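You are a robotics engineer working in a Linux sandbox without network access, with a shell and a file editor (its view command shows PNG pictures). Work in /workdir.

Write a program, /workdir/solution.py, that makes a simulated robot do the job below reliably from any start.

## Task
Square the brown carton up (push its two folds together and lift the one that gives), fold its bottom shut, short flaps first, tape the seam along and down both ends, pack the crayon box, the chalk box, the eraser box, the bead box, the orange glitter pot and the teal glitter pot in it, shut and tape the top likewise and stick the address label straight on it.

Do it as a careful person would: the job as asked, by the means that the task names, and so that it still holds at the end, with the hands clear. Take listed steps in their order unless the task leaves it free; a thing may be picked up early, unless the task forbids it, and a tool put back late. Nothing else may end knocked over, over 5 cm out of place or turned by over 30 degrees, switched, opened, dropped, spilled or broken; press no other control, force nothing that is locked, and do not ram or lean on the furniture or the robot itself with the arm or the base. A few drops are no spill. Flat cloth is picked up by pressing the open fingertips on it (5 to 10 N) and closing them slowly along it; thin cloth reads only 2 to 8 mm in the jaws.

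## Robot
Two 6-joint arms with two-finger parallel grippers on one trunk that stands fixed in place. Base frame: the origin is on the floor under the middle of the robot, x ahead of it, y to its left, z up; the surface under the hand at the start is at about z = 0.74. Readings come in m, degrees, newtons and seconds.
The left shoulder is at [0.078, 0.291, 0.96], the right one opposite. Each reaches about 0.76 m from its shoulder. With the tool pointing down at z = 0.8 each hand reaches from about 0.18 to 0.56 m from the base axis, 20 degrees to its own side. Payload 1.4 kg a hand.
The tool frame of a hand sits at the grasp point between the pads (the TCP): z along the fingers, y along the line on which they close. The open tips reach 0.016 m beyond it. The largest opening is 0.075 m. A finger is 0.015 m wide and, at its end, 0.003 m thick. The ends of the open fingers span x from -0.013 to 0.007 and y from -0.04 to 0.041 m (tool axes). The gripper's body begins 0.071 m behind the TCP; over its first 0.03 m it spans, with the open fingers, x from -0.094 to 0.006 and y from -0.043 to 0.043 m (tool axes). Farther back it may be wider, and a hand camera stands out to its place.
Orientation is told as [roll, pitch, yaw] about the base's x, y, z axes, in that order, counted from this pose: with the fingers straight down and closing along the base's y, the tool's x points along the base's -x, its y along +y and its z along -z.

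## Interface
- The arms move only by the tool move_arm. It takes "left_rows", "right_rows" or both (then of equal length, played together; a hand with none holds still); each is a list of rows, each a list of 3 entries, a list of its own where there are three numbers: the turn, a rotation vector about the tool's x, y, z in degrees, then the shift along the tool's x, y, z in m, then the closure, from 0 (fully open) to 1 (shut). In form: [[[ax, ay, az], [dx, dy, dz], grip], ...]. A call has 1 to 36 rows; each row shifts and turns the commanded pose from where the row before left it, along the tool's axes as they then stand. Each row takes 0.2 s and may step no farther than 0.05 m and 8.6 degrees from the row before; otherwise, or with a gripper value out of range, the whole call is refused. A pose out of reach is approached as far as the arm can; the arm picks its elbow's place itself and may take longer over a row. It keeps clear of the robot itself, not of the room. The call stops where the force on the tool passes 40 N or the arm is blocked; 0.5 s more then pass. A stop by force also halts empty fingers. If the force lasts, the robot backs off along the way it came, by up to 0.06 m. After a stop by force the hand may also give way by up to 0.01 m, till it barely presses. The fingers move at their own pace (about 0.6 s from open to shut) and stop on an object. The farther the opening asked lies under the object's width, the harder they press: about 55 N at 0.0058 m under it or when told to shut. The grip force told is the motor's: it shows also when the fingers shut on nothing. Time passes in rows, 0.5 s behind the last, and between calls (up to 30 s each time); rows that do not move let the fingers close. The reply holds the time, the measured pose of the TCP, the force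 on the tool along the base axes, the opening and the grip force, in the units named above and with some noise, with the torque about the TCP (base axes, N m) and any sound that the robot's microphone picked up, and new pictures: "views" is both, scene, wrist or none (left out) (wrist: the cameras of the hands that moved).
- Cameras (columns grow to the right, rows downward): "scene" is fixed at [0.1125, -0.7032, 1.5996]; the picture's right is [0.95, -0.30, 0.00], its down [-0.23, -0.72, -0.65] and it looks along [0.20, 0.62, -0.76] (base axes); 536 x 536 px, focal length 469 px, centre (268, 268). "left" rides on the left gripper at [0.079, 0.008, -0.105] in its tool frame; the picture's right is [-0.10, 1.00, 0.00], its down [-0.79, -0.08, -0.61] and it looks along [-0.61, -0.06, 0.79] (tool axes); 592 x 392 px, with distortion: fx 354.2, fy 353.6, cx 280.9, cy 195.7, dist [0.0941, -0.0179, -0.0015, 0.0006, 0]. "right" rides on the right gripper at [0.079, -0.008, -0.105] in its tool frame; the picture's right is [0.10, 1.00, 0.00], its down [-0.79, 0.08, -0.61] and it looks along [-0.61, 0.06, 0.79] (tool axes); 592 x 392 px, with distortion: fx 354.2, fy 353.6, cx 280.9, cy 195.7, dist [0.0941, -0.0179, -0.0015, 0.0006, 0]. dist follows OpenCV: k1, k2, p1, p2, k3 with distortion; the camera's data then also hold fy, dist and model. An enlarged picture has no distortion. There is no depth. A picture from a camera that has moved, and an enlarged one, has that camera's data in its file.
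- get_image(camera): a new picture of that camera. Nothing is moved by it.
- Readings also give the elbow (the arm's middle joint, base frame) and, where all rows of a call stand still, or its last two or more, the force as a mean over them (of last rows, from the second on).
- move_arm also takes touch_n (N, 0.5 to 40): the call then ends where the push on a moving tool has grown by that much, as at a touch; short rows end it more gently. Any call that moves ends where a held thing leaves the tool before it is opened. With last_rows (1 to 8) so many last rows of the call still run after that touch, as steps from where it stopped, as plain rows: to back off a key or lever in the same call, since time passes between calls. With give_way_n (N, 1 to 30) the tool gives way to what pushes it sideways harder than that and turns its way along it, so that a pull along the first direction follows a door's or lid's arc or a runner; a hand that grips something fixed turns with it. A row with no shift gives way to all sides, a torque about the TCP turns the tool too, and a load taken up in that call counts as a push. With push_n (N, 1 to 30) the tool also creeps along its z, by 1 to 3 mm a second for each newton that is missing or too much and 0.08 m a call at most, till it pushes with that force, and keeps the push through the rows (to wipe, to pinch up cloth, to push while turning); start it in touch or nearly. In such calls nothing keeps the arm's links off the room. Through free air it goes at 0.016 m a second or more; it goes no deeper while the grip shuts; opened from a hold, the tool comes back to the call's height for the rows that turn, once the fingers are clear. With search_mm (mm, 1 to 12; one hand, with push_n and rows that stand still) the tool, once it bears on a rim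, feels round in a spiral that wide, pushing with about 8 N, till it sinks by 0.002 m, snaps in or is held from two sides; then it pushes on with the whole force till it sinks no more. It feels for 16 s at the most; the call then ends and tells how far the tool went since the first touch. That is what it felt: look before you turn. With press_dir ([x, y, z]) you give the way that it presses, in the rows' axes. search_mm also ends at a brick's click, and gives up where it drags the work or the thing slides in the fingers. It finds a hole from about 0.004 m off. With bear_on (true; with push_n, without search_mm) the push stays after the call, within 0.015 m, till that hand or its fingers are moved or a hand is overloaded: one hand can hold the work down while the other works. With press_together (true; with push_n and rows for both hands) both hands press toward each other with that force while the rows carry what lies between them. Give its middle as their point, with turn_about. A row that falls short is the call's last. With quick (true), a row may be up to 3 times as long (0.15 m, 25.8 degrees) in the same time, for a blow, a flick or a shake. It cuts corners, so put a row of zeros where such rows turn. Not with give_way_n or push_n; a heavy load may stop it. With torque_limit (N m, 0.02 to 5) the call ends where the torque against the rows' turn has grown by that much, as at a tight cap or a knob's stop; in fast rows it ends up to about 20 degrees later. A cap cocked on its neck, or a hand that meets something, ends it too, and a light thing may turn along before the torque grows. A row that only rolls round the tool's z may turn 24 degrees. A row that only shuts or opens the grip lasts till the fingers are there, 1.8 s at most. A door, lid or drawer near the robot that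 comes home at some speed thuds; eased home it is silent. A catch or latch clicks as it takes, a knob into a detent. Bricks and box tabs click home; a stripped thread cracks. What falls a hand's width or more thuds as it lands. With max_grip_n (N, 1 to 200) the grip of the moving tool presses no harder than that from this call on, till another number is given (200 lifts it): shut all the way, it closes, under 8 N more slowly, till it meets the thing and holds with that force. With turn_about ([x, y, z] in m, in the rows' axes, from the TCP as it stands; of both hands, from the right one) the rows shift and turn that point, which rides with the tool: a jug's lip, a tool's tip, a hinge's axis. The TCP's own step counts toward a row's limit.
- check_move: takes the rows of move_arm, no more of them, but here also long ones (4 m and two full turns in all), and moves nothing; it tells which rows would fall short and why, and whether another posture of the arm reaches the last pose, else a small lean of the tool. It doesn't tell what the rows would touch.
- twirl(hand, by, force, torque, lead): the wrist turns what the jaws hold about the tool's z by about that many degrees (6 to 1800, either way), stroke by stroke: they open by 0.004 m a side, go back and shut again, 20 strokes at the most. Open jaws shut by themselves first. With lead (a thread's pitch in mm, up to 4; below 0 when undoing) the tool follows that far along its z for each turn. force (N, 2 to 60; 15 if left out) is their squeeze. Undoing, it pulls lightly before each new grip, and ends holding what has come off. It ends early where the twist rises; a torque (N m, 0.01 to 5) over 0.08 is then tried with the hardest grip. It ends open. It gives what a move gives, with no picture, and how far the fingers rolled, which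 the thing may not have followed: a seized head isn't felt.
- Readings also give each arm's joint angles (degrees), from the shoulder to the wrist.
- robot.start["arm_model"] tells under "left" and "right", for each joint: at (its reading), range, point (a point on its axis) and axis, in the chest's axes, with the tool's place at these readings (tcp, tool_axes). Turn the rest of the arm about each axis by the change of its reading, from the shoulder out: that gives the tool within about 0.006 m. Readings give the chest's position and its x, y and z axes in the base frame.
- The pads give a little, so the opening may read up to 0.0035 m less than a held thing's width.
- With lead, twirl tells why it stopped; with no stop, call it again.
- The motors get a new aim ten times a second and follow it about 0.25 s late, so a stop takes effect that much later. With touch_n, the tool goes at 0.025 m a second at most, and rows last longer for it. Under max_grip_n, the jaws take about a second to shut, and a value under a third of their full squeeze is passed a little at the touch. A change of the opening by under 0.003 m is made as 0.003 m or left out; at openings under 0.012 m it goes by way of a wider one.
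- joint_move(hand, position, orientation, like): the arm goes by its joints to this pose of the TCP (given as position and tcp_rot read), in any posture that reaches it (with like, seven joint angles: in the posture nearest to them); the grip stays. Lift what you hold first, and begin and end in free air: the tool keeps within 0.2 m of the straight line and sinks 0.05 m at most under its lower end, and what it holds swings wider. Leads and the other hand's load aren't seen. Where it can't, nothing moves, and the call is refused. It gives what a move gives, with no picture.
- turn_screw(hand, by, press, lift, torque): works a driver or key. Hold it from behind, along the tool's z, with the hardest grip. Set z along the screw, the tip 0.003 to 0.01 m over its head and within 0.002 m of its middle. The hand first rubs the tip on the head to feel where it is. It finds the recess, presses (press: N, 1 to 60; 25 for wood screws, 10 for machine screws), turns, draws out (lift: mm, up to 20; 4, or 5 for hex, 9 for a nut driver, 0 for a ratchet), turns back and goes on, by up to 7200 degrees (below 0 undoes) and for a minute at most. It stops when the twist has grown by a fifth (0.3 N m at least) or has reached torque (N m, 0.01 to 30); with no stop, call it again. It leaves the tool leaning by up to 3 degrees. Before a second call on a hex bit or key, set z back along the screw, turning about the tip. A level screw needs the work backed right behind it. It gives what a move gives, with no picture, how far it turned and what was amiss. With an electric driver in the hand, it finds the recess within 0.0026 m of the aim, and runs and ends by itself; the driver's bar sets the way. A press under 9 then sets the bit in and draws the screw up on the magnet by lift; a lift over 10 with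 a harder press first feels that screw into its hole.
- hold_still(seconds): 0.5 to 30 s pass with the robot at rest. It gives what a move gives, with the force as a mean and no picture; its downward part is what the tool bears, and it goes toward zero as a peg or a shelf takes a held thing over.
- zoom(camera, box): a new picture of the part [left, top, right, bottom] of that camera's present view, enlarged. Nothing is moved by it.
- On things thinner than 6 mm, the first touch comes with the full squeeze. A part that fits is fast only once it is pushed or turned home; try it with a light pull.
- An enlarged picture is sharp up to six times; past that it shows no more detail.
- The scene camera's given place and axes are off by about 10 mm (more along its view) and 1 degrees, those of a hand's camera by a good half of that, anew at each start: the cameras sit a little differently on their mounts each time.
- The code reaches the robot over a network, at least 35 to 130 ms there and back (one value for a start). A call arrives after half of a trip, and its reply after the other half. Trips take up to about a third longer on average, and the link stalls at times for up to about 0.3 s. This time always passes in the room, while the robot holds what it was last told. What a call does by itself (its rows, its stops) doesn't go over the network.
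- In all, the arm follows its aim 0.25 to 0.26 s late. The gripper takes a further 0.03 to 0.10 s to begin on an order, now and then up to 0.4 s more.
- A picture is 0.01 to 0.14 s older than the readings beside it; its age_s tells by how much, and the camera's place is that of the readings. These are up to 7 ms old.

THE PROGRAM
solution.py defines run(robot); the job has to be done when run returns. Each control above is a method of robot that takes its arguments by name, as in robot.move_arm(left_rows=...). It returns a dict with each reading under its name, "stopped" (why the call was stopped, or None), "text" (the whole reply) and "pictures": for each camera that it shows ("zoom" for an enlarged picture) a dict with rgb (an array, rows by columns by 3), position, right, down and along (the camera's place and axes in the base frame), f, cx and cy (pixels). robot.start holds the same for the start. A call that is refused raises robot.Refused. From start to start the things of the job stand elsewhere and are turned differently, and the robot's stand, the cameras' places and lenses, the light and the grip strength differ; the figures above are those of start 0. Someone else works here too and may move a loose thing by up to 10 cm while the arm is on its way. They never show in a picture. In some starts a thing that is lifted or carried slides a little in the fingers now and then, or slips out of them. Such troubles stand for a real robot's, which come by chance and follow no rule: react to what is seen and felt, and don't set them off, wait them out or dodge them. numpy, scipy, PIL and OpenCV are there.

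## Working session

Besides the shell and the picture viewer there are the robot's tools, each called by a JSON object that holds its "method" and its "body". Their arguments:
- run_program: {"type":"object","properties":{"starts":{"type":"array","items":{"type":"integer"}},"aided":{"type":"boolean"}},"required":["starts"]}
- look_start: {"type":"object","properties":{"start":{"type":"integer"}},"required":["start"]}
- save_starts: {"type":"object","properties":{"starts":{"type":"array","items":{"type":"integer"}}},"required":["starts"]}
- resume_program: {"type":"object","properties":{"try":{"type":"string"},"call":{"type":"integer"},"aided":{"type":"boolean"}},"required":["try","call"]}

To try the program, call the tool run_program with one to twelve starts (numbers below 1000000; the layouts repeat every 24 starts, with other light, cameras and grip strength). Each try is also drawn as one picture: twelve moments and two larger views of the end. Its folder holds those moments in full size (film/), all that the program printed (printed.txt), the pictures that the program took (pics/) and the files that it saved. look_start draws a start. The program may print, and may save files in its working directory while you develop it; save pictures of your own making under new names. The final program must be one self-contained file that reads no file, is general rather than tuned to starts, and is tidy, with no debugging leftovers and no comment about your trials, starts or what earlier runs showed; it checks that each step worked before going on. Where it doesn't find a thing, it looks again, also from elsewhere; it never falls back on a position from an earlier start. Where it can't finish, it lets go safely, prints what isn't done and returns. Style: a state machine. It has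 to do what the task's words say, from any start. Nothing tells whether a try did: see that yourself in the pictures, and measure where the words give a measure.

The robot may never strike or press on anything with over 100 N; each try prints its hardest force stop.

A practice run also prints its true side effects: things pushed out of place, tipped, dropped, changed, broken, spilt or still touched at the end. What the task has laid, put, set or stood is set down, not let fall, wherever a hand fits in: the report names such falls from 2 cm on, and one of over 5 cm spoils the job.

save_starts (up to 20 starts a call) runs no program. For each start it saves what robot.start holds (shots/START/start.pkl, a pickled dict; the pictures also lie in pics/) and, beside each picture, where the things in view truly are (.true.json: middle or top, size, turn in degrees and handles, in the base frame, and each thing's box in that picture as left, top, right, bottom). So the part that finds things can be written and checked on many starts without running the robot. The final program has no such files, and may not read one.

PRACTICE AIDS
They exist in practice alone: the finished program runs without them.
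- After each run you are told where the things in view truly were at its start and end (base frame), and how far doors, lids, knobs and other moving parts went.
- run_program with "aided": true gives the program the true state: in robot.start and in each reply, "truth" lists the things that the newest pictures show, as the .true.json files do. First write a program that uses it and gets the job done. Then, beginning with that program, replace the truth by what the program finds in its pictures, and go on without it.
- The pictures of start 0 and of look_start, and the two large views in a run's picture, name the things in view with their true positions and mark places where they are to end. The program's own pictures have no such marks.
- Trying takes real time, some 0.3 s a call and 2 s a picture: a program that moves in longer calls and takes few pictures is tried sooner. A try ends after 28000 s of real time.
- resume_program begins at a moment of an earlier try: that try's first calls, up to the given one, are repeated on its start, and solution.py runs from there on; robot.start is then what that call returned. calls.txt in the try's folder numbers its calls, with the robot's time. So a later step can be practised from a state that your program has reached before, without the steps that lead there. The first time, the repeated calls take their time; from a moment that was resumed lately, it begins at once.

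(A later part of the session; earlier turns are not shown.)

View /workdir/tmp/m.png

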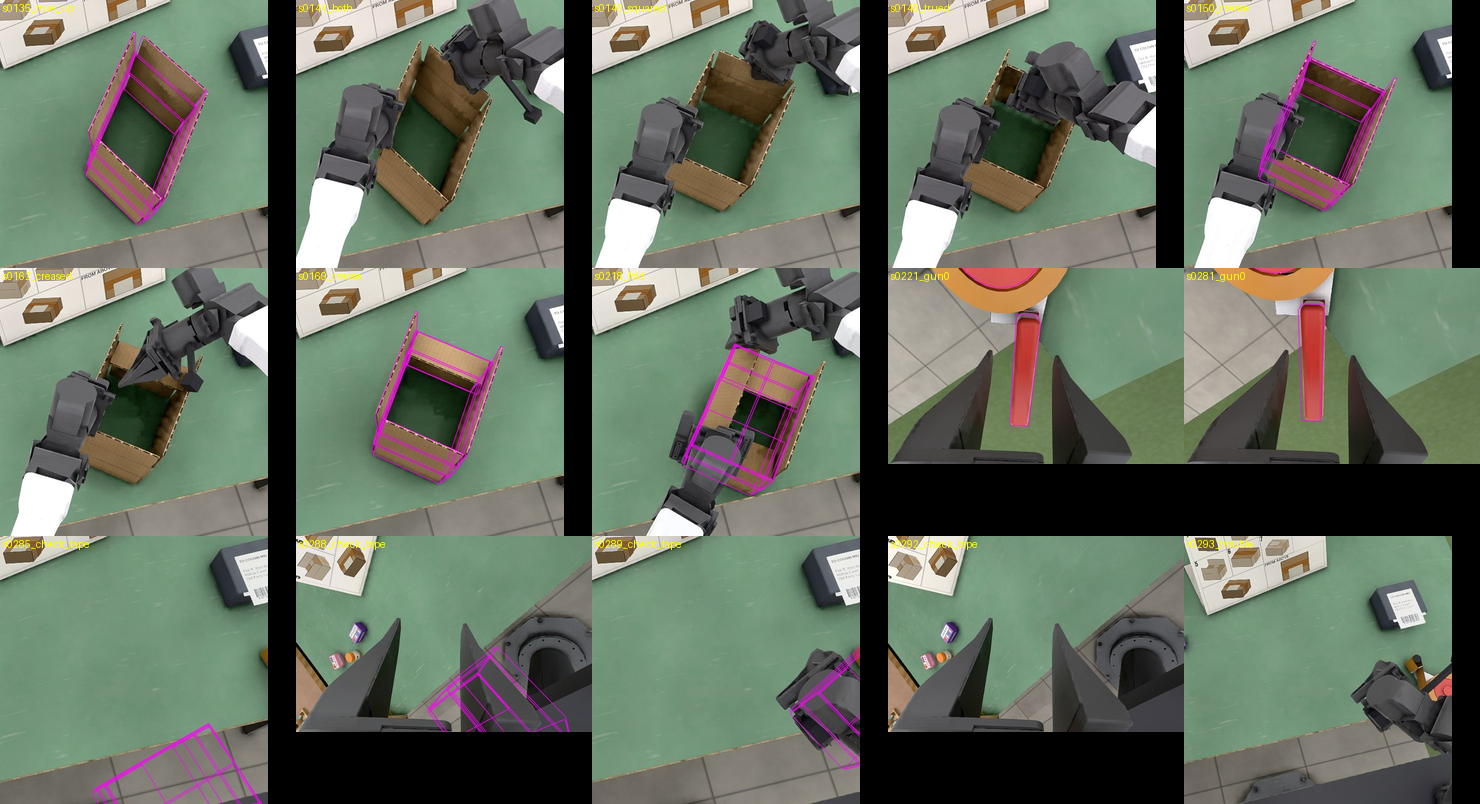

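```bash
cd /workdir; cat dev/data.py; python3 dev/mont.py tmp/m.png 2 1.3 runs/098_start14/s0169*.jpg runs/098_start14/s0218*.jpg; cat src/c_cam.py | sed -n 1,110p
```

```text
from off import *
import zlib
def load(f):
    raw=open(f,'rb').read()
    try: d=pickle.loads(raw)
    except Exception: d=pickle.loads(zlib.decompress(raw))
    c=object.__new__(Camera); c.rgb=cv2.imdecode(np.frombuffer(d['rgb'],np.uint8),1).astype(np.float32)
    c.pose=Pose(d['p'],d['R']); c.f=d['f']; c.c=d['c']; c.dist=d['dist']
    c.clear=np.ones(c.rgb.shape[:2],np.uint8)
    for h,(q,e,w) in d.get('q',{}).items():
        a=BODY.arms[h]; a.errors=e; m,r=a.balls(q[None],w); c.hide(m[0],r)
    return c,d
BODY=fake_body()
def save(name,ims,cols,scale=1.0):
    h=max(i.shape[0] for i in ims); w=max(i.shape[1] for i in ims); rows=(len(ims)+cols-1)//cols
    M=np.zeros((rows*h,cols*w,3),np.uint8)
    for k,i in enumerate(ims): M[k//cols*h:k//cols*h+i.shape[0],k%cols*w:k%cols*w+i.shape[1]]=np.clip(i,0,255)
    if scale!=1: M=cv2.resize(M,None,fx=scale,fy=scale,interpolation=cv2.INTER_AREA)
    cv2.imwrite('/workdir/tmp/'+name,M[...,::-1])
def aimed(c,p,r,n=160):
    R=axes(p-c.pose.p,x=c.pose.R[:,0]); u=(np.arange(n)-n/2+.5)/(n/2)*r/norm(p-c.pose.p)
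    rays=np.stack([*np.meshgrid(u,u),np.ones((n,n))],-1); px=c.project(c.pose.p+rays@R.T)
    return c.sample(px),c.shows(px).mean()
def scene_set(n,run='090'):
    """calibrated scene pictures of a dumped start, and its truth"""
    f='/workdir/tmp/set%d.pkl'%n
    L={g.split('/')[-1][6:-4]:load(g) for g in sorted(glob.glob('/workdir/runs/%s_start%d/d*.pkl'%(run,n)))}
    T=truth(n); T.update(L['full'][1]['truth']); flat=flat_truth(T)
    cams={k:c for k,(c,d) in L.items()}; c=cams['z45_5']; e=aligned_on_flat(c,flat) or aligned_on_flat(c,flat,70)
    err=lambda x: BASE.turned(from_rotvec(x[3:6]),c.pose.p).shifted(.01*x[:3])
    fl=lambda x: flat@level(0,0,0,.3*x[6])
    x=np.zeros(7) if e is None else least_squares(lambda x: np.r_[np.arcsinh(.5*edge_misfit(c.placed(err(x)@c.pose),e,fl(x)))/2.5,x],np.zeros(7)).x
    return {k:v.placed(err(x)@v.pose) for k,v in cams.items()},T,x
def true_place(T,name):
    key={'gun':'red tape gun','feeder':'address label','card':'leaflet'}.get(name,name)
    if key not in T: return None
    t=T[key]; P=level(*t['centre'][:2],TABLE,t['yaw']+(90 if name in('feeder','card') else 0))
    return P@level(-.0965,0,0,0) if name=='card' else P
def err(P,Q,period):
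    if Q is None or P is None: return '?'
    d=1000*Q.local(P.p); return '%d,%d,%d'%(round(d[0]),round(d[1]),round(wrap(P.yaw-Q.yaw,period)) if period else 0)
def draw(im,c,parts,col=(255,0,0)):
    for part in parts: cv2.polylines(im,[cv2.convexHull(np.rint(16*c.project(part)).astype(np.int32))],True,col,1,cv2.LINE_AA,4)
def mosaic(cams):
    f=cams['full']; m=f.placed(f.pose); m.f=2*f.f; m.c=2*f.c+.5; m.rgb=cv2.resize(f.rgb,None,fx=2,fy=2,interpolation=cv2.INTER_CUBIC).clip(0,255); m.clear=cv2.resize(f.clear,None,fx=2,fy=2)
    px=np.stack(np.meshgrid(np.arange(1072.),np.arange(1072.)),-1); pts=m.pose.p+m.rays(px)
    for k,c in cams.items():
        if k!='full': q=c.project(pts); ok=c.shows(q); m.rgb[ok]=c.sample(q)[ok]
    return m
def only_table(c,H):
    m=np.zeros(c.clear.shape,np.uint8); cv2.fillConvexPoly(m,np.rint(c.project(np.c_[H,np.full(len(H),TABLE)])).astype(np.int32),1); c=c.placed(c.pose); c.clear=c.clear&m; return c

# ---------------------------------------------------------------- pictures

TABLE_GREEN = vec(115, 150, 122)


class Camera:
    """A picture with the pose and the lens of the camera that took it."""

    def __init__(self, picture):
        self.rgb = np.asarray(picture["rgb"], np.float32)
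        turn = np.column_stack([picture["right"], picture["down"], picture["along"]])
        self.pose = Pose(np.array(picture["position"], float), Rotation.from_matrix(turn).as_matrix())
        self.f = vec(picture["f"], picture.get("fy", picture["f"]))
        self.c = vec(picture["cx"], picture["cy"]) - 0.5
        self.dist = np.array(picture.get("dist", np.zeros(5)), float)
        self.clear = np.ones(self.rgb.shape[:2], np.uint8)

    def placed(self, pose):
        other = object.__new__(Camera)
        other.__dict__.update(self.__dict__, pose=pose)
        return other

    def bend(self, n):
        k1, k2, p1, p2, k3 = self.dist
        x, y = n[..., 0], n[..., 1]
        r2 = np.minimum(x * x + y * y, 2.0)
        k = 1 + r2 * (k1 + r2 * (k2 + r2 * k3))
        return np.stack([x * k + 2 * p1 * x * y + p2 * (r2 + 2 * x * x),
                         y * k + p1 * (r2 + 2 * y * y) + 2 * p2 * x * y], -1)

    def project(self, points):
        local = self.pose.local(points)
        return self.bend(local[..., :2] / np.maximum(local[..., 2:], 1e-3)) * self.f + self.c

    def rays(self, pixels):
        goal = (np.asarray(pixels, float) - self.c) / self.f
        n = goal.copy()
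        for _ in range(6):
            n += goal - self.bend(n)
        return np.concatenate([n, np.ones_like(n[..., :1])], -1) @ self.pose.R.T

    def at_height(self, pixels, z):
        d = self.rays(pixels)
        return self.pose.p + d * ((z - self.pose.p[2]) / d[..., 2:])

    def shows(self, pixels, border=2):
        rows, columns = self.rgb.shape[:2]
        u, v = pixels[..., 0], pixels[..., 1]
        return (u > border) & (u < columns - 1 - border) & (v > border) & (v < rows - 1 - border)

    def sample(self, pixels, image=None):
        image = np.asarray(self.rgb if image is None else image, np.float32)
        grid = np.clip(pixels, -1e4, 1e4).astype(np.float32)
        flat = grid.ndim == 2
        grid = grid[None] if flat else grid
        values = cv2.remap(image, grid[..., 0], grid[..., 1], cv2.INTER_LINEAR,
                           borderMode=cv2.BORDER_REPLICATE)
        return values[0] if flat else values

    def smooth(self, sigma=0.7):
        return cv2.GaussianBlur(self.rgb, (0, 0), sigma)

    def hide(self, middles, radii):
        """Mark what these balls cover as unseen."""
        depths = self.pose.local(middles)[:, 2]
        for pixel, depth, radius in zip(self.project(middles), depths, radii):
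            if depth > radius + .025:
                cv2.circle(self.clear, (int(pixel[0]), int(pixel[1])), int(self.f[0] * radius / depth), 0, -1)

    def confine(self, corners):
        """Mark what lies beyond an outline on the table as unseen."""
        rows, columns = self.clear.shape
        pixels = np.stack(np.meshgrid(np.arange(1.5, columns, 4), np.arange(1.5, rows, 4)), -1)
        within = (inside(corners, self.at_height(pixels, TABLE)) > 0) & (self.rays(pixels)[..., 2] < 0)
        self.clear &= cv2.resize(within.astype(np.uint8), (columns, rows), interpolation=cv2.INTER_NEAREST)
        return self

    def colours(self, points):
        """The colours at points, and which of them are seen."""
        pixels = self.project(points)
        seen = self.shows(pixels) & (self.pose.local(points)[..., 2] > .02) & (self.sample(pixels, self.clear) > .5)
        return self.sample(pixels, self.smooth(.6)), seen


def hsv(rgb):
    """Hue in degrees, saturation from 0 to 1 and value from 0 to 255."""
    pixels = np.asarray(rgb, np.float32)
    converted = cv2.cvtColor(pixels.reshape(1, -1, 3), cv2.COLOR_RGB2HSV).reshape(pixels.shape)
    return converted[..., 0], converted[..., 1], converted[..., 2]


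def coloured(rgb, hues, saturations, values=(0, 999)):
    h, s, v = hsv(rgb)
    return (((h - hues[0]) % 360 <= hues[1] - hues[0]) & (s >= saturations[0]) & (s <= saturations[1])
            & (v >= values[0]) & (v <= values[1]))


def is_table(rgb):
    return coloured(rgb, (100, 170), (.11, .45), (35, 999))


def is_board(rgb):
    return coloured(rgb, (20, 46), (.25, .56), (110, 999))


def colour_gains(rgb):
    """The gains that give the table its usual green, or None where too little of it shows."""
    table = coloured(rgb, (98, 178), (.13, .4), (70, 999))
    return TABLE_GREEN / np.median(rgb[table], 0) if table.mean() > .08 else None
```

View /workdir/tmp/m.png

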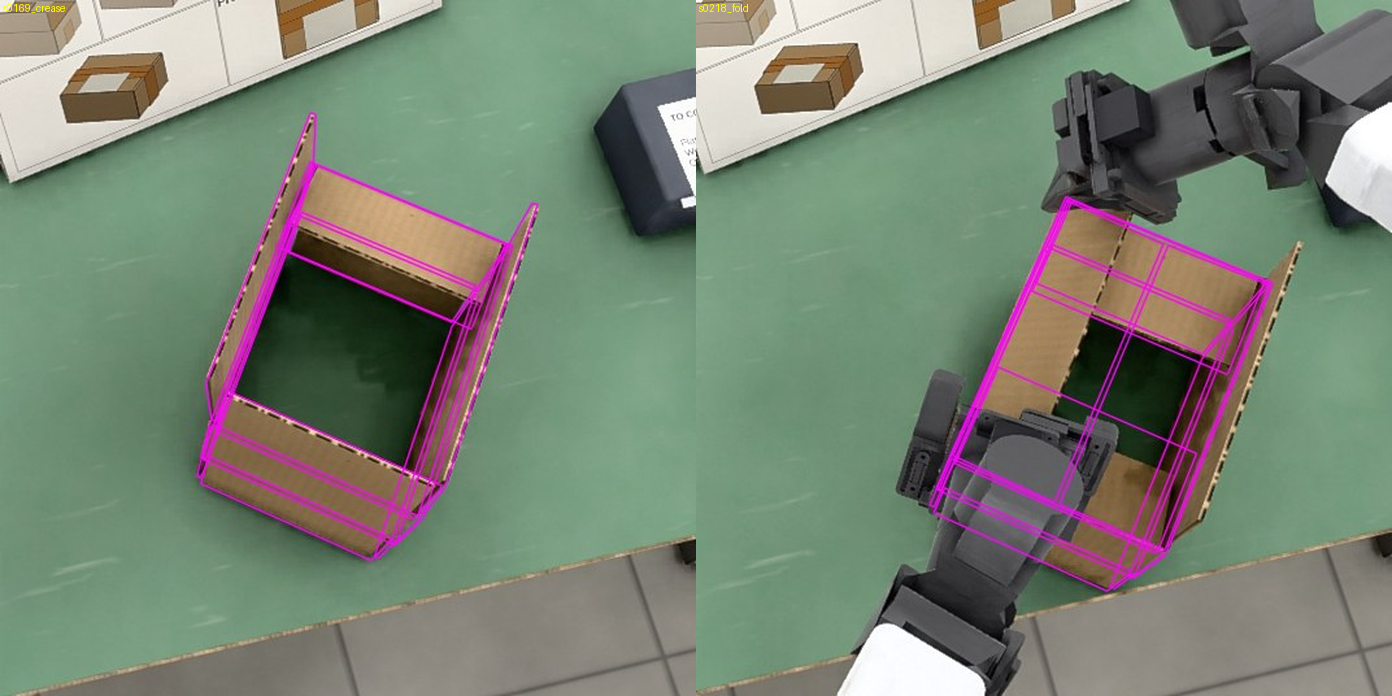

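```bash
cd /workdir; python3 - <<'EOF'
s=open('src/g7_see.py').read()
old=s[s.index("            across = unit(view.project(points + .01 * directions) - pixels)"):s.index("        return total\n\n    x = search(score, spreads, 16)")]
new='''            along = unit(view.project(points + .01 * directions) - pixels)
            there = cv2.remap(slope, pixels[None].astype(np.float32), None, cv2.INTER_LINEAR)[0]
            step, flutes = np.abs(dot(there, along[:, ::-1] * vec(-1, 1))), np.abs(dot(there, along)) * cut
            total += sharp * (np.minimum(step / .06, 1) + 1.5 * np.minimum(flutes / .04, 1)) @ shown
'''
s=s.replace(old,new).replace("points, directions, shown = open_edges(guess, view.pose.p)","points, directions, cut, shown = open_edges(guess, view.pose.p)")
s=s.replace('''    """Points on the edges of the upper flaps and on the corners of the walls, their directions, and which show."""''','''    """Points on the edges of the upper flaps and on the corners of the walls, their directions,
    which of them lie on a cut edge that shows the board's flutes, and which are in sight."""''')
s=s.replace("    return points, directions, ~(crossed &","    cut = np.outer(np.arange(8) > 3, spots[:, 2] == 1).ravel()\n    return points, directions, cut, ~(crossed &")
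s=s.replace("np.linspace(-.9, .9, 14)","np.linspace(-.9, .9, 20)")
s=s.replace("if fit.own > .6 and fit.contrast > 1.2 and fit.seen > .55:","if fit.own > .82 and fit.contrast > 1.45 and fit.seen > .55:")
open('src/g7_see.py','w').write(s)
s=open('src/h_job.py').read()
s=s.replace('''        self.carton = carton.folded([FAR], 60)._replace(corner=90.0)
        self.let_go()
''','''        self.carton = body.things["carton"] = carton.folded([FAR], 60)._replace(corner=90.0)
        body.move(left=[closure(.045)] * 3 + [body.left.aimed.shifted(.045 * Z)], speed=.08)
        body.park(*HANDS)
''')
open('src/h_job.py','w').write(s)
EOF
cat src/*.py > tmp/lib.py; cat > dev/t31.py <<'EOF'
from data import *
import lib
def unp(o):
    if isinstance(o, dict): return {k: unp(v) for k, v in o.items()}
    if isinstance(o, list): return [unp(v) for v in o]
    if isinstance(o, tuple):
        if o[0] == '__nt__': return getattr(lib,o[1])(*unp(o[2]))
        if o[0] == '__t__': return tuple(unp(o[1]))
    return o
if __name__=='__main__':
  for f in sys.argv[1:]:
    c,d=load(f)
    if 'guess' not in d: continue
    g=unp(d['guess']); fit=locate_carton([c],g,**unp(d['doubt'])); F=fit.found; T=d['truth']
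    tr={n.split()[2][0]+n.split()[3][0]:round(t['now']) for n,t in T.items() if n.startswith('brown carton') and 'now' in t and t['call']>=d['call']-1}
    print(f.split('/')[-1],ints(1000*F.pose.p),round(F.pose.yaw),'th%.0f'%F.corner,ints(F.upper),'o%.2f c%.2f s%.2f'%fit[1:],tr)
EOF
cd dev; OMP_NUM_THREADS=1 python3 t31.py ../runs/095_start14/d*.pkl ../runs/098_start14/d01*.pkl ../runs/098_start14/d0218*; grep -n "foot\|#2[0-4][0-9] t" ../runs/075_start14/log.txt | cut -c1-180 | head -14
```

```text
d0125_stand_up.pkl (443,31,814) -98 th71 (-1,8,5,-5) o0.98 c1.91 s1.00 {'bb': 0, 'bw': 110, 'fb': 0, 'lb': 0, 'lw': 70, 'ft': 0, 'lt': 0}
d0135_true_up.pkl (466,-60,861) -37 th69 (1,2,2,-11) o0.93 c1.83 s1.00 {}
d0148_crease.pkl (472,-62,861) -29 th80 (3,24,2,-10) o0.93 c1.78 s1.00 {'bb': -10, 'bw': 100, 'fb': 0, 'lb': 1, 'lw': 80, 'ft': 0, 'lt': 0}
d0135_true_up.pkl (466,-60,861) -37 th69 (1,2,2,-11) o0.93 c1.89 s1.00 {}
d0150_crease.pkl (476,-53,861) -38 th89 (-2,26,-1,0) o0.94 c1.83 s0.85 {'bb': -2, 'bw': 91, 'fb': 0, 'lb': 0, 'lw': 89, 'bt': 0, 'rb': 22}
d0169_crease.pkl (469,-52,861) -34 th87 (3,61,3,-8) o0.91 c1.75 s1.00 {}
d0218_fold.pkl (423,-83,861) -33 th90 (90,90,95,94) o0.72 c1.35 s0.80 {'bb': 37, 'bw': 89, 'lb': 122, 'lw': 91, 'lt': 0, 'rw': 91, 'rb': 84}
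9:#208 t361 toe l (474,50,896) e(-1,0,-5) r(0,1,0) f(4,-3,-8) w35 F7 L(10,10,-10) | r (463,-1,910) e(3,-1,5) r(0,-1,0) f(0,0,-4) w0 F8 L(10,-9,8)
10:   #209 toe  Kb:-10 Fb:0 Lb:117 Rb:102 Lt:-1 Kw:92 Lw:88 in (479,-50,901) -38.0 F (433,-111,861) tilt 90
12:#210 t363 foot l (465,72,952) e(2,1,0) r(0,-1,0) f(-7,5,4) w35 F3 L(-10,-9,10) | r (462,-1,897) e(7,-5,-7) r(-1,-1,0) f(0,2,-6) w0 F9 L(-10,9,-10)
13:   #211 foot  Kb:-10 Fb:0 Lb:100 Rb:118 Kt:1 Kw:90 Lw:90 in (480,-50,901) -38.0 F (433,-111,861) tilt 90
15:== shorts #211 t363 wall 52
16:#215 t371 68 l (431,28,927) e(0,-3,3) r(-2,0,0) f(-4,2,0) w2 F5 L(10,9,-10) | r (483,-15,997) e(1,2,-3) r(0,0,0) f(0,-1,3) w0 F4 L(-10,-9,-10)
19:#220 t380 above l (430,30,927) e(-1,-1,3) r(-1,0,0) f(-3,2,-1) w2 F5 L(10,9,-10) | r (548,-63,958) e(0,0,0) r(0,0,0) f(0,1,-2) w0 F9 L(10,-14,8)
20:#221 t381 on l (429,30,925) e(-2,-2,2) r(0,0,0) f(-2,2,-2) w2 F4 L(10,9,-10) | r (555,-60,933) e(7,3,5) r(0,-1,0) f(1,0,-6) w0 F10 L(-10,9,-10)
23:#223 t384 out l (387,3,942) e(1,0,-1) r(0,0,0) f(-4,2,-1) w20 F5 L(-10,9,10) | r (556,-59,932) e(7,4,4) r(0,-1,0) f(0,0,-5) w0 F10 L(-10,9,-10)
26:#225 t385 flat l (386,4,941) e(0,1,-2) r(0,0,0) f(-3,1,0) w20 F5 L(-10,9,10) | r (556,-59,916) e(6,2,4) r(0,-2,0) f(1,1,-9) w0 F10 L(10,9,-10)
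27:#226 t386 pinned l (386,4,941) e(0,1,-2) r(0,0,0) f(-3,1,0) w20 F5 L(-10,9,10) | r (556,-58,916) e(6,2,4) r(1,-2,0) f(1,1,-15) w0 F13 L(10,9,-10)
30:== left #227 t386 wall 90
31:#232 t404 leaned l (427,-43,975) e(1,-2,-7) r(0,0,0) f(-2,4,3) w45 F4 L(-8,-9,10) | r (557,-57,916) e(7,4,4) r(1,-2,0) f(1,0,-14) w0 F14 L(10,9,-10)
34:#238 t415 both l (423,-24,919) e(-2,-15,10) r(-4,-1,-2) f(4,-2,-17) w70 F17 L(17,9,-10) | r (558,-56,916) e(7,4,4) r(1,-2,0) f(1,1,-14) w0 F12 L(10,9,-10)
```

```bash
cd /workdir; cat > dev/y4.py <<'EOF'
def experiment(job, body):
    global SNAPS
    drive(job, until=('fold',), troubles=0)
    SNAPS=True
    if not TROUBLES: drive(job, until=('tape',), troubles=0)
EOF
dev/b.sh dev/y4.py runs/098_start14/ck_0148_crease.pkl
```

```text
resume: runs/098_start14/ck_0148_crease.pkl
```

{"method": "resume_program", "body": {"try": "098_start14", "call": 148, "aided": true}}

```text
start 14: the program ran to its end; ended at 398 s after 69 calls; force stops 0; side effects: none; picture: runs/099_start14/film.png
truly, at the start (base frame, m): brown carton middle [0.458, 0.111, 0.742], turned -97.0 degrees; crayon box middle [0.397, 0.357, 0.75], turned -139.0 degrees; brown carton inside top [0.419, 0.116, 0.818], turned -97.0 degrees; chalk box middle [0.515, 0.395, 0.752], turned -133.0 degrees; eraser box middle [0.652, 0.281, 0.754], turned -88.0 degrees; bead box middle [0.668, 0.488, 0.755], turned 157.0 degrees; orange glitter pot middle [0.612, 0.379, 0.761], turned -89.0 degrees; teal glitter pot middle [0.458, 0.507, 0.761], turned 27.0 degrees; address label middle [0.58, -0.406, 0.815], turned -89.0 degrees; brown carton back bottom flap middle [0.357, -0.027, 0.751], turned to 0.0 degrees (shut 90.0, open 0.0); brown carton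 back wall middle [0.44, -0.037, 0.751], turned to 178.0 degrees (shut 90.0, open 0.0); brown carton front bottom flap middle [0.375, 0.122, 0.742], turned to 0.0 degrees (shut 90.0, open 0.0); brown carton left bottom flap middle [0.383, 0.151, 0.748], turned to 0.0 degrees (shut 90.0, open 0.0); brown carton left wall middle [0.462, 0.141, 0.748], turned to 2.0 degrees (shut 90.0, open 0.0); brown carton back top flap middle [0.523, -0.048, 0.751], turned to 0.0 degrees (shut 90.0, open 0.0); brown carton front top flap middle [0.542, 0.101, 0.742], turned to 0.0 degrees (shut 90.0, open 0.0)
truly, at the end (base frame, m): brown carton middle [0.423, -0.112, 0.861], turned -35.0 degrees; crayon box middle [0.397, 0.357, 0.75], turned -139.0 degrees; brown carton inside top [0.467, -0.049, 0.901], turned -35.0 degrees; chalk box middle [0.515, 0.395, 0.752], turned -133.0 degrees; eraser box middle [0.652, 0.281, 0.754], turned -88.0 degrees; bead box middle [0.668, 0.488, 0.755], turned 157.0 degrees; orange glitter pot middle [0.612, 0.379, 0.761], turned -89.0 degrees; teal glitter pot middle [0.458, 0.507, 0.761], turned 27.0 degrees; address label middle [0.58, -0.406, 0.815], turned -89.0 degrees; red tape gun middle [0.311, -0.487, 0.769], turned 50.0 degrees
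truly, parts that move: brown carton back bottom flap turns from 90 (shut) to 0 (open) degrees: 0 at the start, -10.7 to 90.3 on the way, 51.2 at the end; brown carton back wall turns from 90 (shut) to 0 (open) degrees: 178 at the start, 89.1 to 178 on the way, 91.9 at the end; brown carton front bottom flap turns from 90 (shut) to 0 (open) degrees: 0 at the start, -1.8 to 0 on the way, -1.4 at the end; brown carton left bottom flap turns from 90 (shut) to 0 (open) degrees: 0 at the start, -0.1 to 109.7 on the way, 85.6 at the end; brown carton left wall turns from 90 (shut) to 0 (open) degrees: 2 at the start, 2 to 90.9 on the way, 88.1 at the end; brown carton back top flap turns from 90 (shut) to 0 (open) degrees: 0 at the start, -0.5 to 1.2 on the way, 1.1 at the end; brown carton front top flap turns from 90 (shut) to 0 (open) degrees: 0 at the start, 0 to 0 on the way, 0 at the end; brown carton right bottom flap turns from 90 (shut) to 0 (open) degrees: -0 at the start, -0.8 to 120.5 on the way, 88.5 at the end
fold: stopped in row 25 (left hand): the arm was blocked (arm near the other arm); the commanded pose is n
state fold todo 10
```

```bash
cd /workdir; dev/l.sh 4 0.6 | cut -c1-200
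```

```text
/workdir/runs/099_start14
== crease #148 t266 wall 0
   #150 carton (476,-53,861) -38 th89 (-2,26,-2,1) o0.94 c1.85 s0.85 |  Rb:22
  stance F (0.015, 21, -15) (16,13,16,13,18,17,13)
#161 t292 creased l (480,41,965) e(2,0,0) r(-1,0,1) f(-1,0,1) w2 F4 L(-10,9,-10) | r (489,-13,977) e(-1,-1,-8) r(0,1,0) f(0,0,4) w0 F2 L(-10,-9,-10)
   #165 carton (468,-52,861) -35 th88 (3,62,3,-8) o0.92 c1.77 s1.00 | 
== centre #165 t305 wall 70
== fold #165 t305 wall 70
== fold #165 t305 wall 70
  stance F (0.02, 21, -15) (21,18,18,18,18,16,15,15)
  stance N (0.02, 12, -5) (27,27,25,23,20,16,18,19)
  hold left L (-0.09, 64, -1) (37,35,32,26,26,16,17)
  hold left R (0.05, -32, 1) (19,25,30,36,20,33,30)
  attitude right (15,18,9,19,20,19,20,9,7,19,20,19,20,19,20) (29,51,-81)
#174 t325 near l (241,562,938) e(-1,0,4) r(1,0,0) f(-1,0,-1) w45 F3 L(10,-9,10) | r (398,8,914) e(-26,5,7) r(2,6,1) f(3,1,-12) w0 F11 L(-10,9,-10)
   #175 near  Kb:-7 Lb:73 Rb:62
#190 t350 toe l (456,47,903) e(0,-4,1) r(-1,0,0) f(4,-2,-7) w36 F6 L(10,9,-20) | r (458,11,906) e(1,-2,1) r(0,-1,0) f(-1,1,-4) w0 F10 L(10,-9,8)
   #191 toe  Kb:-7 Lb:110 Rb:103
#192 t351 foot l (445,65,953) e(4,-3,0) r(0,-1,0) f(-14,11,9) w36 F2 L(-10,-9,10) | r (458,11,896) e(6,-6,-8) r(-1,-1,-1) f(-1,2,-6) w0 F11 L(-10,9,-10)
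   #193 foot  Kb:-7 Lb:102 Rb:114
#197 t360 68 l (414,30,925) e(0,1,1) r(-3,0,1) f(-5,1,1) w2 F5 L(10,9,-10) | r (475,-5,987) e(-4,-2,-13) r(-1,2,0) f(1,0,3) w0 F3 L(-10,7,-10)
   #198 68  Kb:67 Lb:87 Rb:89
#202 t368 above l (413,31,924) e(-1,2,0) r(-2,0,1) f(-4,1,0) w2 F4 L(10,9,-10) | r (533,-60,953) e(-3,-2,-6) r(0,1,0) f(-2,0,3) w0 F3 L(-18,-8,9)
#203 t369 on l (411,30,923) e(-3,1,-1) r(0,0,0) f(-3,1,-1) w2 F4 L(10,9,-10) | r (539,-56,935) e(3,3,6) r(1,-1,0) f(1,1,-5) w0 F11 L(-18,9,-10)
   #204 on  Kb:69 Lb:88 Rb:89
#205 t372 out l (373,-4,937) e(2,-2,-6) r(0,0,0) f(-4,2,0) w21 F5 L(-10,9,10) | r (539,-55,934) e(3,4,5) r(1,-1,0) f(0,1,-5) w0 F9 L(-18,9,-10)
   #206 out  Kb:69 Lb:88 Rb:89
#207 t373 flat l (372,-3,937) e(2,-1,-6) r(0,0,0) f(-4,2,-1) w21 F5 L(-10,9,10) | r (537,-55,916) e(-1,1,4) r(1,-1,1) f(1,2,-9) w0 F8 L(10,9,-10)
#208 t374 pinned l (372,-3,937) e(2,-1,-6) r(0,0,0) f(-4,2,-1) w21 F5 L(-10,9,10) | r (538,-55,916) e(0,1,4) r(1,-1,1) f(1,2,-15) w0 F13 L(10,9,-10)
   #209 pinned  Kb:90 Lb:90 Rb:90
  #210 t382 move_arm !! stopped in row 25 (left hand): the arm was blocked (arm near the other arm); the commanded pose is now the measured one stopped in row 25 (left hand): the arm was blocked (arm 
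#210 t382 trouble l (384,-68,1008) e(0,0,0) r(0,0,0) f(0,0,0) w44 F8 L(0,0,0) | r (540,-53,921) e(2,3,9) r(2,-1,1) f(1,2,-16) w0 F4 L(10,9,-10)
   #211 trouble  Kb:90 Lb:90 Rb:90
TROUBLE fold stopped in row 25 (left hand): the arm was blocked (arm near the other arm); the commanded pose is n
== fold #217 t398 wall 198
end #217 t398 wall 198 ['fold the bottom shut and tape it', 'pack the crayon box', 'pack the chalk box', 'pack the eraser box', 'pack the bead box', 'pack the orange glitter pot', 'pack the teal glitt
```

View /workdir/tmp/m.png

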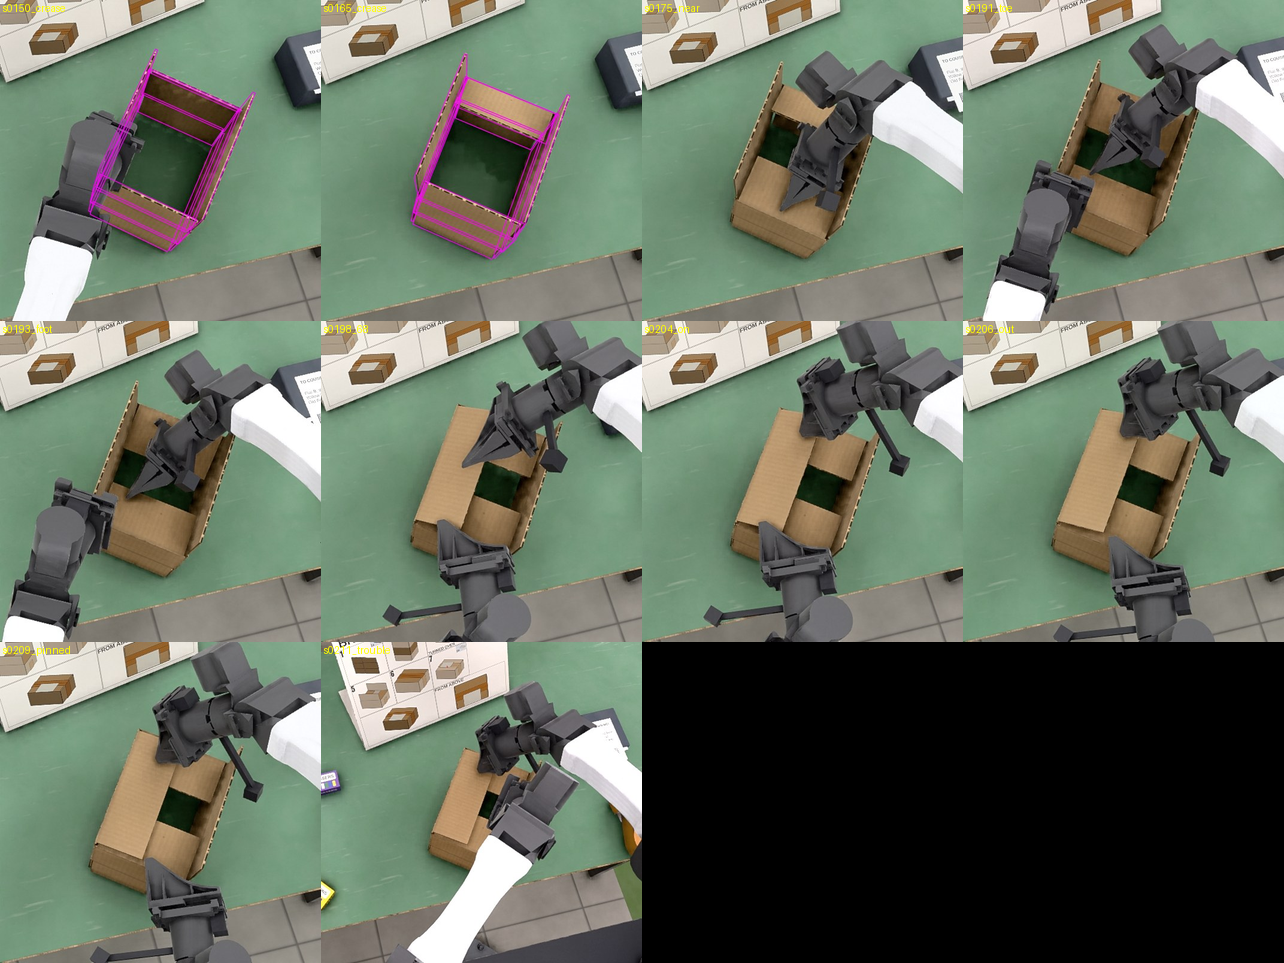

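```bash
cd /workdir; tail -12 runs/099_start14/calls.txt | cut -c1-260; ls runs/099_start14 | head -50 | tr '\n' ' '; grep -rl "near the other arm\|other arm" runs/*/log.txt | tr '\n' ' '; grep -h "other arm" runs/*/log.txt | cut -c1-200 | head -20
```

```text
206 372.0 s zoom
207 373.2 s move_arm
208 374.5 s move_arm
209 374.6 s zoom
210 382.1 s move_arm
211 382.2 s zoom
212 383.1 s move_arm
213 384.7 s move_arm
214 386.3 s move_arm
215 388.7 s move_arm
216 393.5 s move_arm
217 398.4 s move_arm
calls.txt ck_0148_crease.pkl ck_0165_centre.pkl ck_0165_fold.pkl ck_0217_fold.pkl d0150_crease.pkl d0165_crease.pkl film film.png log.txt pics printed.txt s0150_crease.jpg s0165_crease.jpg s0175_near.jpg s0191_toe.jpg s0193_foot.jpg s0198_68.jpg s0204_on.jpg s0206_out.jpg s0209_pinned.jpg s0211_trouble.jpg solution.py runs/036_start14/log.txt runs/037_start14/log.txt runs/042_start14/log.txt runs/070_start14/log.txt runs/071_start14/log.txt runs/086_start14/log.txt runs/099_start14/log.txt   #120 t177 move_arm !! stopped in row 1 (left hand): the arm was blocked (arm near the other arm); the commanded pose is now the measured one stops so far: 1 ; stopped in row 1 (left hand): the arm w
  #122 t179 move_arm !!  left hand out of reach, approached as far as the arm can: row 2 (row 2: the arm would meet the other arm; short by 0.008 m and 1.0 degrees) ; stops so far: 1
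  #124 t180 move_arm !!  left hand out of reach, approached as far as the arm can: row 1 (row 1: the arm would meet the other arm; short by 0.025 m and 3.0 degrees) ; right hand out of reach, approach
  #126 t180 move_arm !! stopped in row 1 (left hand): the arm was blocked (arm near the other arm); the commanded pose is now the measured one left hand out of reach, approached as far as the arm can:
  #119 t177 move_arm !!  left hand out of reach, approached as far as the arm can: row 4 (row 4: the arm would meet the other arm; short by 0.003 m and 0.0 degrees)
  #121 t178 move_arm !! stopped in row 1 (left hand): the arm was blocked (hand on something outside); the commanded pose is now the measured one left hand out of reach, approached as far as the arm c
  #127 t182 move_arm !!  left hand out of reach, approached as far as the arm can: row 2 (row 2: the arm would meet the other arm; short by 0.011 m and 1.0 degrees) ; right hand out of reach, approach
  #127 t201 move_arm !!  left hand out of reach, approached as far as the arm can: row 13 (row 13: the arm would meet the other arm; short by 0.038 m and 6.0 degrees)
  #261 t453 move_arm !!  left hand out of reach, approached as far as the arm can: row 2 (row 2: the arm would meet the other arm; short by 0.012 m and 2.0 degrees) ; the left forearm leant on somethi
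  #272 t472 move_arm !!  right hand out of reach, approached as far as the arm can: row 2 (row 2: the arm would meet the other arm; short by 0.007 m and 1.0 degrees) ; the left forearm leant on someth
  #273 t473 move_arm !!  right hand out of reach, approached as far as the arm can: row 1 (row 1: the arm would meet the other arm; short by 0.027 m and 4.0 degrees) ; the left forearm leant on someth
  #274 t474 move_arm !!  right hand out of reach, approached as far as the arm can: row 1 (row 1: the arm would meet the other arm; short by 0.027 m and 4.0 degrees) ; the left forearm leant on someth
  #275 t475 move_arm !!  right hand out of reach, approached as far as the arm can: row 1 (row 1: the arm would meet the other arm; short by 0.028 m and 4.0 degrees) ; the left forearm leant on someth
  #276 t476 move_arm !!  right hand out of reach, approached as far as the arm can: row 1 (row 1: the arm would meet the other arm; short by 0.028 m and 4.0 degrees) ; the left forearm leant on someth
  #277 t476 move_arm !!  right hand out of reach, approached as far as the arm can: row 1 (row 1: the arm would meet the other arm; short by 0.026 m and 4.0 degrees) ; the left forearm leant on someth
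  #278 t477 move_arm !!  right hand out of reach, approached as far as the arm can: row 1 (row 1: the arm would meet the other arm; short by 0.029 m and 5.0 degrees) ; the left forearm leant on someth
  #279 t478 move_arm !!  right hand out of reach, approached as far as the arm can: row 1 (row 1: the arm would meet the other arm; short by 0.017 m and 4.0 degrees) ; the left forearm leant on someth
  #280 t479 move_arm !!  right hand out of reach, approached as far as the arm can: row 1 (row 1: the arm would meet the other arm; short by 0.015 m and 4.0 degrees) ; the left forearm leant on someth
  #281 t480 move_arm !!  right hand out of reach, approached as far as the arm can: row 1 (row 1: the arm would meet the other arm; short by 0.014 m and 4.0 degrees) ; the left forearm leant on someth
  #282 t480 move_arm !!  right hand out of reach, approached as far as the arm can: row 1 (row 1: the arm would meet the other arm; short by 0.017 m and 4.0 degrees) ; the left forearm leant on someth
```

```bash
cd /workdir; python3 - <<'EOF'
import cv2
im=cv2.imread('runs/099_start14/s0211_trouble.jpg'); cv2.imwrite('tmp/m.png',cv2.resize(im[60:380,180:536],None,fx=2.2,fy=2.2,interpolation=cv2.INTER_CUBIC))
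EOF
ls runs/099_start14/pics | tail -4; cat runs/099_start14/pics/$(ls runs/099_start14/pics | grep json | tail -1) | head -c 600
```

```text
249_zoom.json
249_zoom.png
252_zoom.json
252_zoom.png
{"position": [0.1898, 0.1975, 1.8525], "right": [-0.2105, -0.9776, 0.0], "down": [-0.936, 0.2016, -0.2885], "along": [0.2821, -0.0607, -0.9575], "f": 784.4, "cx": 129.1, "cy": 294.9, "age_s": 0.12}
```

View /workdir/tmp/m.png

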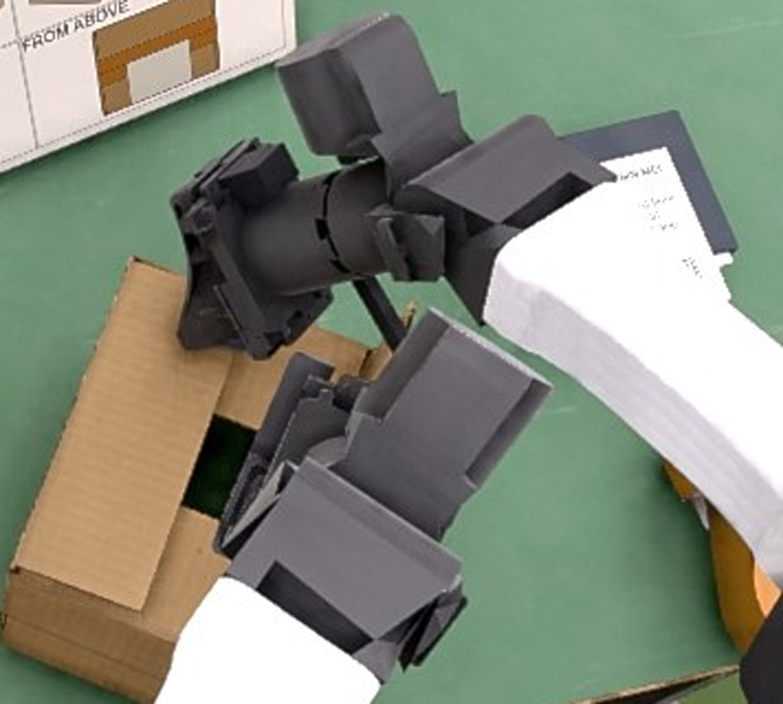

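```bash
cd /workdir; cat > dev/y6.py <<'EOF'
def experiment(job, body):
    L,R=body.left,body.right
    log('q',L.q,R.q,L.width,R.width,L.errors[:6],R.errors[:6])
    def pairs(tag):
        m,r=L.balls(L.q[None]); n,s=R.balls(R.q[None]); d=np.linalg.norm(m[0][:,None]-n[0],axis=-1)-r[:,None]-s
        log(tag,[(tuple(int(v) for v in np.unravel_index(k,d.shape)),round(1000*d.flat[k])) for k in np.argsort(d,axis=None)[:5]],len(r)); log(m[0][-1],n[0][-1],m[0][7:9],n[0][6:9])
    pairs('true')
    for h in HANDS: keep(body.picture(h),h)
EOF
dev/b.sh dev/y6.py runs/099_start14/ck_0165_fold.pkl
```

```text
resume: runs/099_start14/ck_0165_fold.pkl
```

{"method": "resume_program", "body": {"try": "099_start14", "call": 210}}

```text
start 14: the program ran to its end; ended at 382 s after 0 calls; force stops 0; side effects: mailing back bottom is still touched; picture: runs/100_start14/film.png
truly, at the start (base frame, m): brown carton middle [0.458, 0.111, 0.742], turned -97.0 degrees; crayon box middle [0.397, 0.357, 0.75], turned -139.0 degrees; brown carton inside top [0.419, 0.116, 0.818], turned -97.0 degrees; chalk box middle [0.515, 0.395, 0.752], turned -133.0 degrees; eraser box middle [0.652, 0.281, 0.754], turned -88.0 degrees; bead box middle [0.668, 0.488, 0.755], turned 157.0 degrees; orange glitter pot middle [0.612, 0.379, 0.761], turned -89.0 degrees; teal glitter pot middle [0.458, 0.507, 0.761], turned 27.0 degrees; address label middle [0.58, -0.406, 0.815], turned -89.0 degrees; brown carton back bottom flap middle [0.357, -0.027, 0.751], turned to 0.0 degrees (shut 90.0, open 0.0); brown carton back wall middle [0.44, -0.037, 0.751], turned to 178.0 degrees (shut 90.0, open 0.0); brown carton front bottom flap middle [0.375, 0.122, 0.742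], turned to 0.0 degrees (shut 90.0, open 0.0); brown carton left bottom flap middle [0.383, 0.151, 0.748], turned to 0.0 degrees (shut 90.0, open 0.0); brown carton left wall middle [0.462, 0.141, 0.748], turned to 2.0 degrees (shut 90.0, open 0.0); brown carton back top flap middle [0.523, -0.048, 0.751], turned to 0.0 degrees (shut 90.0, open 0.0); brown carton front top flap middle [0.542, 0.101, 0.742], turned to 0.0 degrees (shut 90.0, open 0.0)
truly, at the end (base frame, m): crayon box middle [0.397, 0.357, 0.75], turned -139.0 degrees; brown carton inside top [0.467, -0.049, 0.901], turned -35.0 degrees; chalk box middle [0.515, 0.395, 0.752], turned -133.0 degrees; eraser box middle [0.652, 0.281, 0.754], turned -88.0 degrees; bead box middle [0.668, 0.488, 0.755], turned 157.0 degrees; orange glitter pot middle [0.612, 0.379, 0.761], turned -89.0 degrees; teal glitter pot middle [0.458, 0.507, 0.761], turned 27.0 degrees; address label middle [0.58, -0.406, 0.815], turned -89.0 degrees; brown carton right bottom flap middle [0.526, -0.088, 0.903], turned to 89.7 degrees (shut 90.0, open 0.0); brown carton back bottom flap middle [0.492, -0.02, 0.907], turned to 90.0 degrees (shut 90.0, open 0.0); brown carton right wall middle [0.557, -0.111, 0.861], turned to 88.2 degrees (shut 90.0, open 0.0); brown carton front bottom flap middle [0.423, -0.113, 0.945], turned to -1.4 degrees (shut 90.0, open 0.0); brown carton back wall middle [0.514, 0.012, 0.861], turned to 91.8 degrees (shut 90.0, open 0.0); brown carton left bottom flap middle [0.411, -0.012, 0.903], turned to 89.7 degrees (shut 90.0, open 0.0); brown carton left wall middle [0.381, 0.011, 0.861], turned to 88.2 degrees (shut 90.0, open 0.0); brown carton left top flap middle [0.381, 0.011, 0.782],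 turned to -0.0 degrees (shut 90.0, open 0.0)
truly, parts that move: brown carton back bottom flap turns from 90 (shut) to 0 (open) degrees: 0 at the start, -6.7 to 90.3 on the way, 90 at the end; brown carton back wall turns from 90 (shut) to 0 (open) degrees: 178 at the start, 89.3 to 178 on the way, 91.8 at the end; brown carton front bottom flap turns from 90 (shut) to 0 (open) degrees: 0 at the start, -1.8 to 0 on the way, -1.4 at the end; brown carton left bottom flap turns from 90 (shut) to 0 (open) degrees: 0 at the start, -0.1 to 109.7 on the way, 89.7 at the end; brown carton left wall turns from 90 (shut) to 0 (open) degrees: 2 at the start, 2 to 90.7 on the way, 88.2 at the end; brown carton back top flap turns from 90 (shut) to 0 (open) degrees: 0 at the start, 0 to 0 on the way, 0 at the end; brown carton front top flap turns from 90 (shut) to 0 (open) degrees: 0 at the start, 0 to 0 on the way, 0 at the end; brown carton right bottom flap turns from 90 (shut) to 0 (open) degrees: 22.4 at the start, 22.4 to 120.5 on the way, 89.7 at the end
failed: ^^^^^^^^^^^^^^^
ValueError: The truth value of an array with more than one element is ambiguous. Use a.any() or a.all()

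state fold todo 10
```

```bash
cd /workdir; dev/l.sh 2 1 | cut -c1-300; ls runs/100_start14/film
```

```text
/workdir/runs/100_start14
q [50.089 26.827 64.379 53.853 94.723 11.121] [19.643 41.39  65.146 42.506 66.442 -5.449] 0.0445 0.0 [-0.024 -0.113  0.375  2.218  0.336  1.314] [ 0.084  0.037  0.492  0.236 -0.493  1.375]
true [((26, 5), 36), ((33, 5), 36), ((33, 4), 46), ((34, 5), 50), ((8, 4), 50)] 41
Traceback (most recent call last):
  File "solution.py", line 2915, in run
    experiment(job, job.body)
    ~~~~~~~~~~^^^^^^^^^^^^^^^
  File "solution.py", line 2925, in experiment
    pairs('true')
    ~~~~~^^^^^^^^
  File "solution.py", line 2924, in pairs
    log(tag,[(tuple(int(v) for v in np.unravel_index(k,d.shape)),round(1000*d.flat[k])) for k in np.argsort(d,axis=None)[:5]],len(r)); log(m[0][-1],n[0][-1],m[0][7:9],n[0][6:9])
                                                                                                                                       ~~~^^^^^^^^^^^^^^^^^^^^^^^^^^^^^^^^^^^^^^^
  File "solution.py", line 2789, in log
    if a and a[0] == 'TROUBLE':
             ^^^^^^^^^^^^^^^^^
ValueError: The truth value of an array with more than one element is ambiguous. Use a.any() or a.all()

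end #165 t382 wall 0 ['fold the bottom shut and tape it', 'pack the crayon box', 'pack the chalk box', 'pack the eraser box', 'pack the bead box', 'pack the orange glitter pot', 'pack the teal glitter pot', 'fold the top shut and tape it', 'stick the label on', 'put the tape gun back']

00_265s.png
01_281s.png
02_281s.png
03_299s.png
04_316s.png
05_316s.png
06_335s.png
07_335s.png
08_355s.png
09_374s.png
10_374s.png
11_382s.pngls: cannot access 's*.jpg': No such file or directory
```

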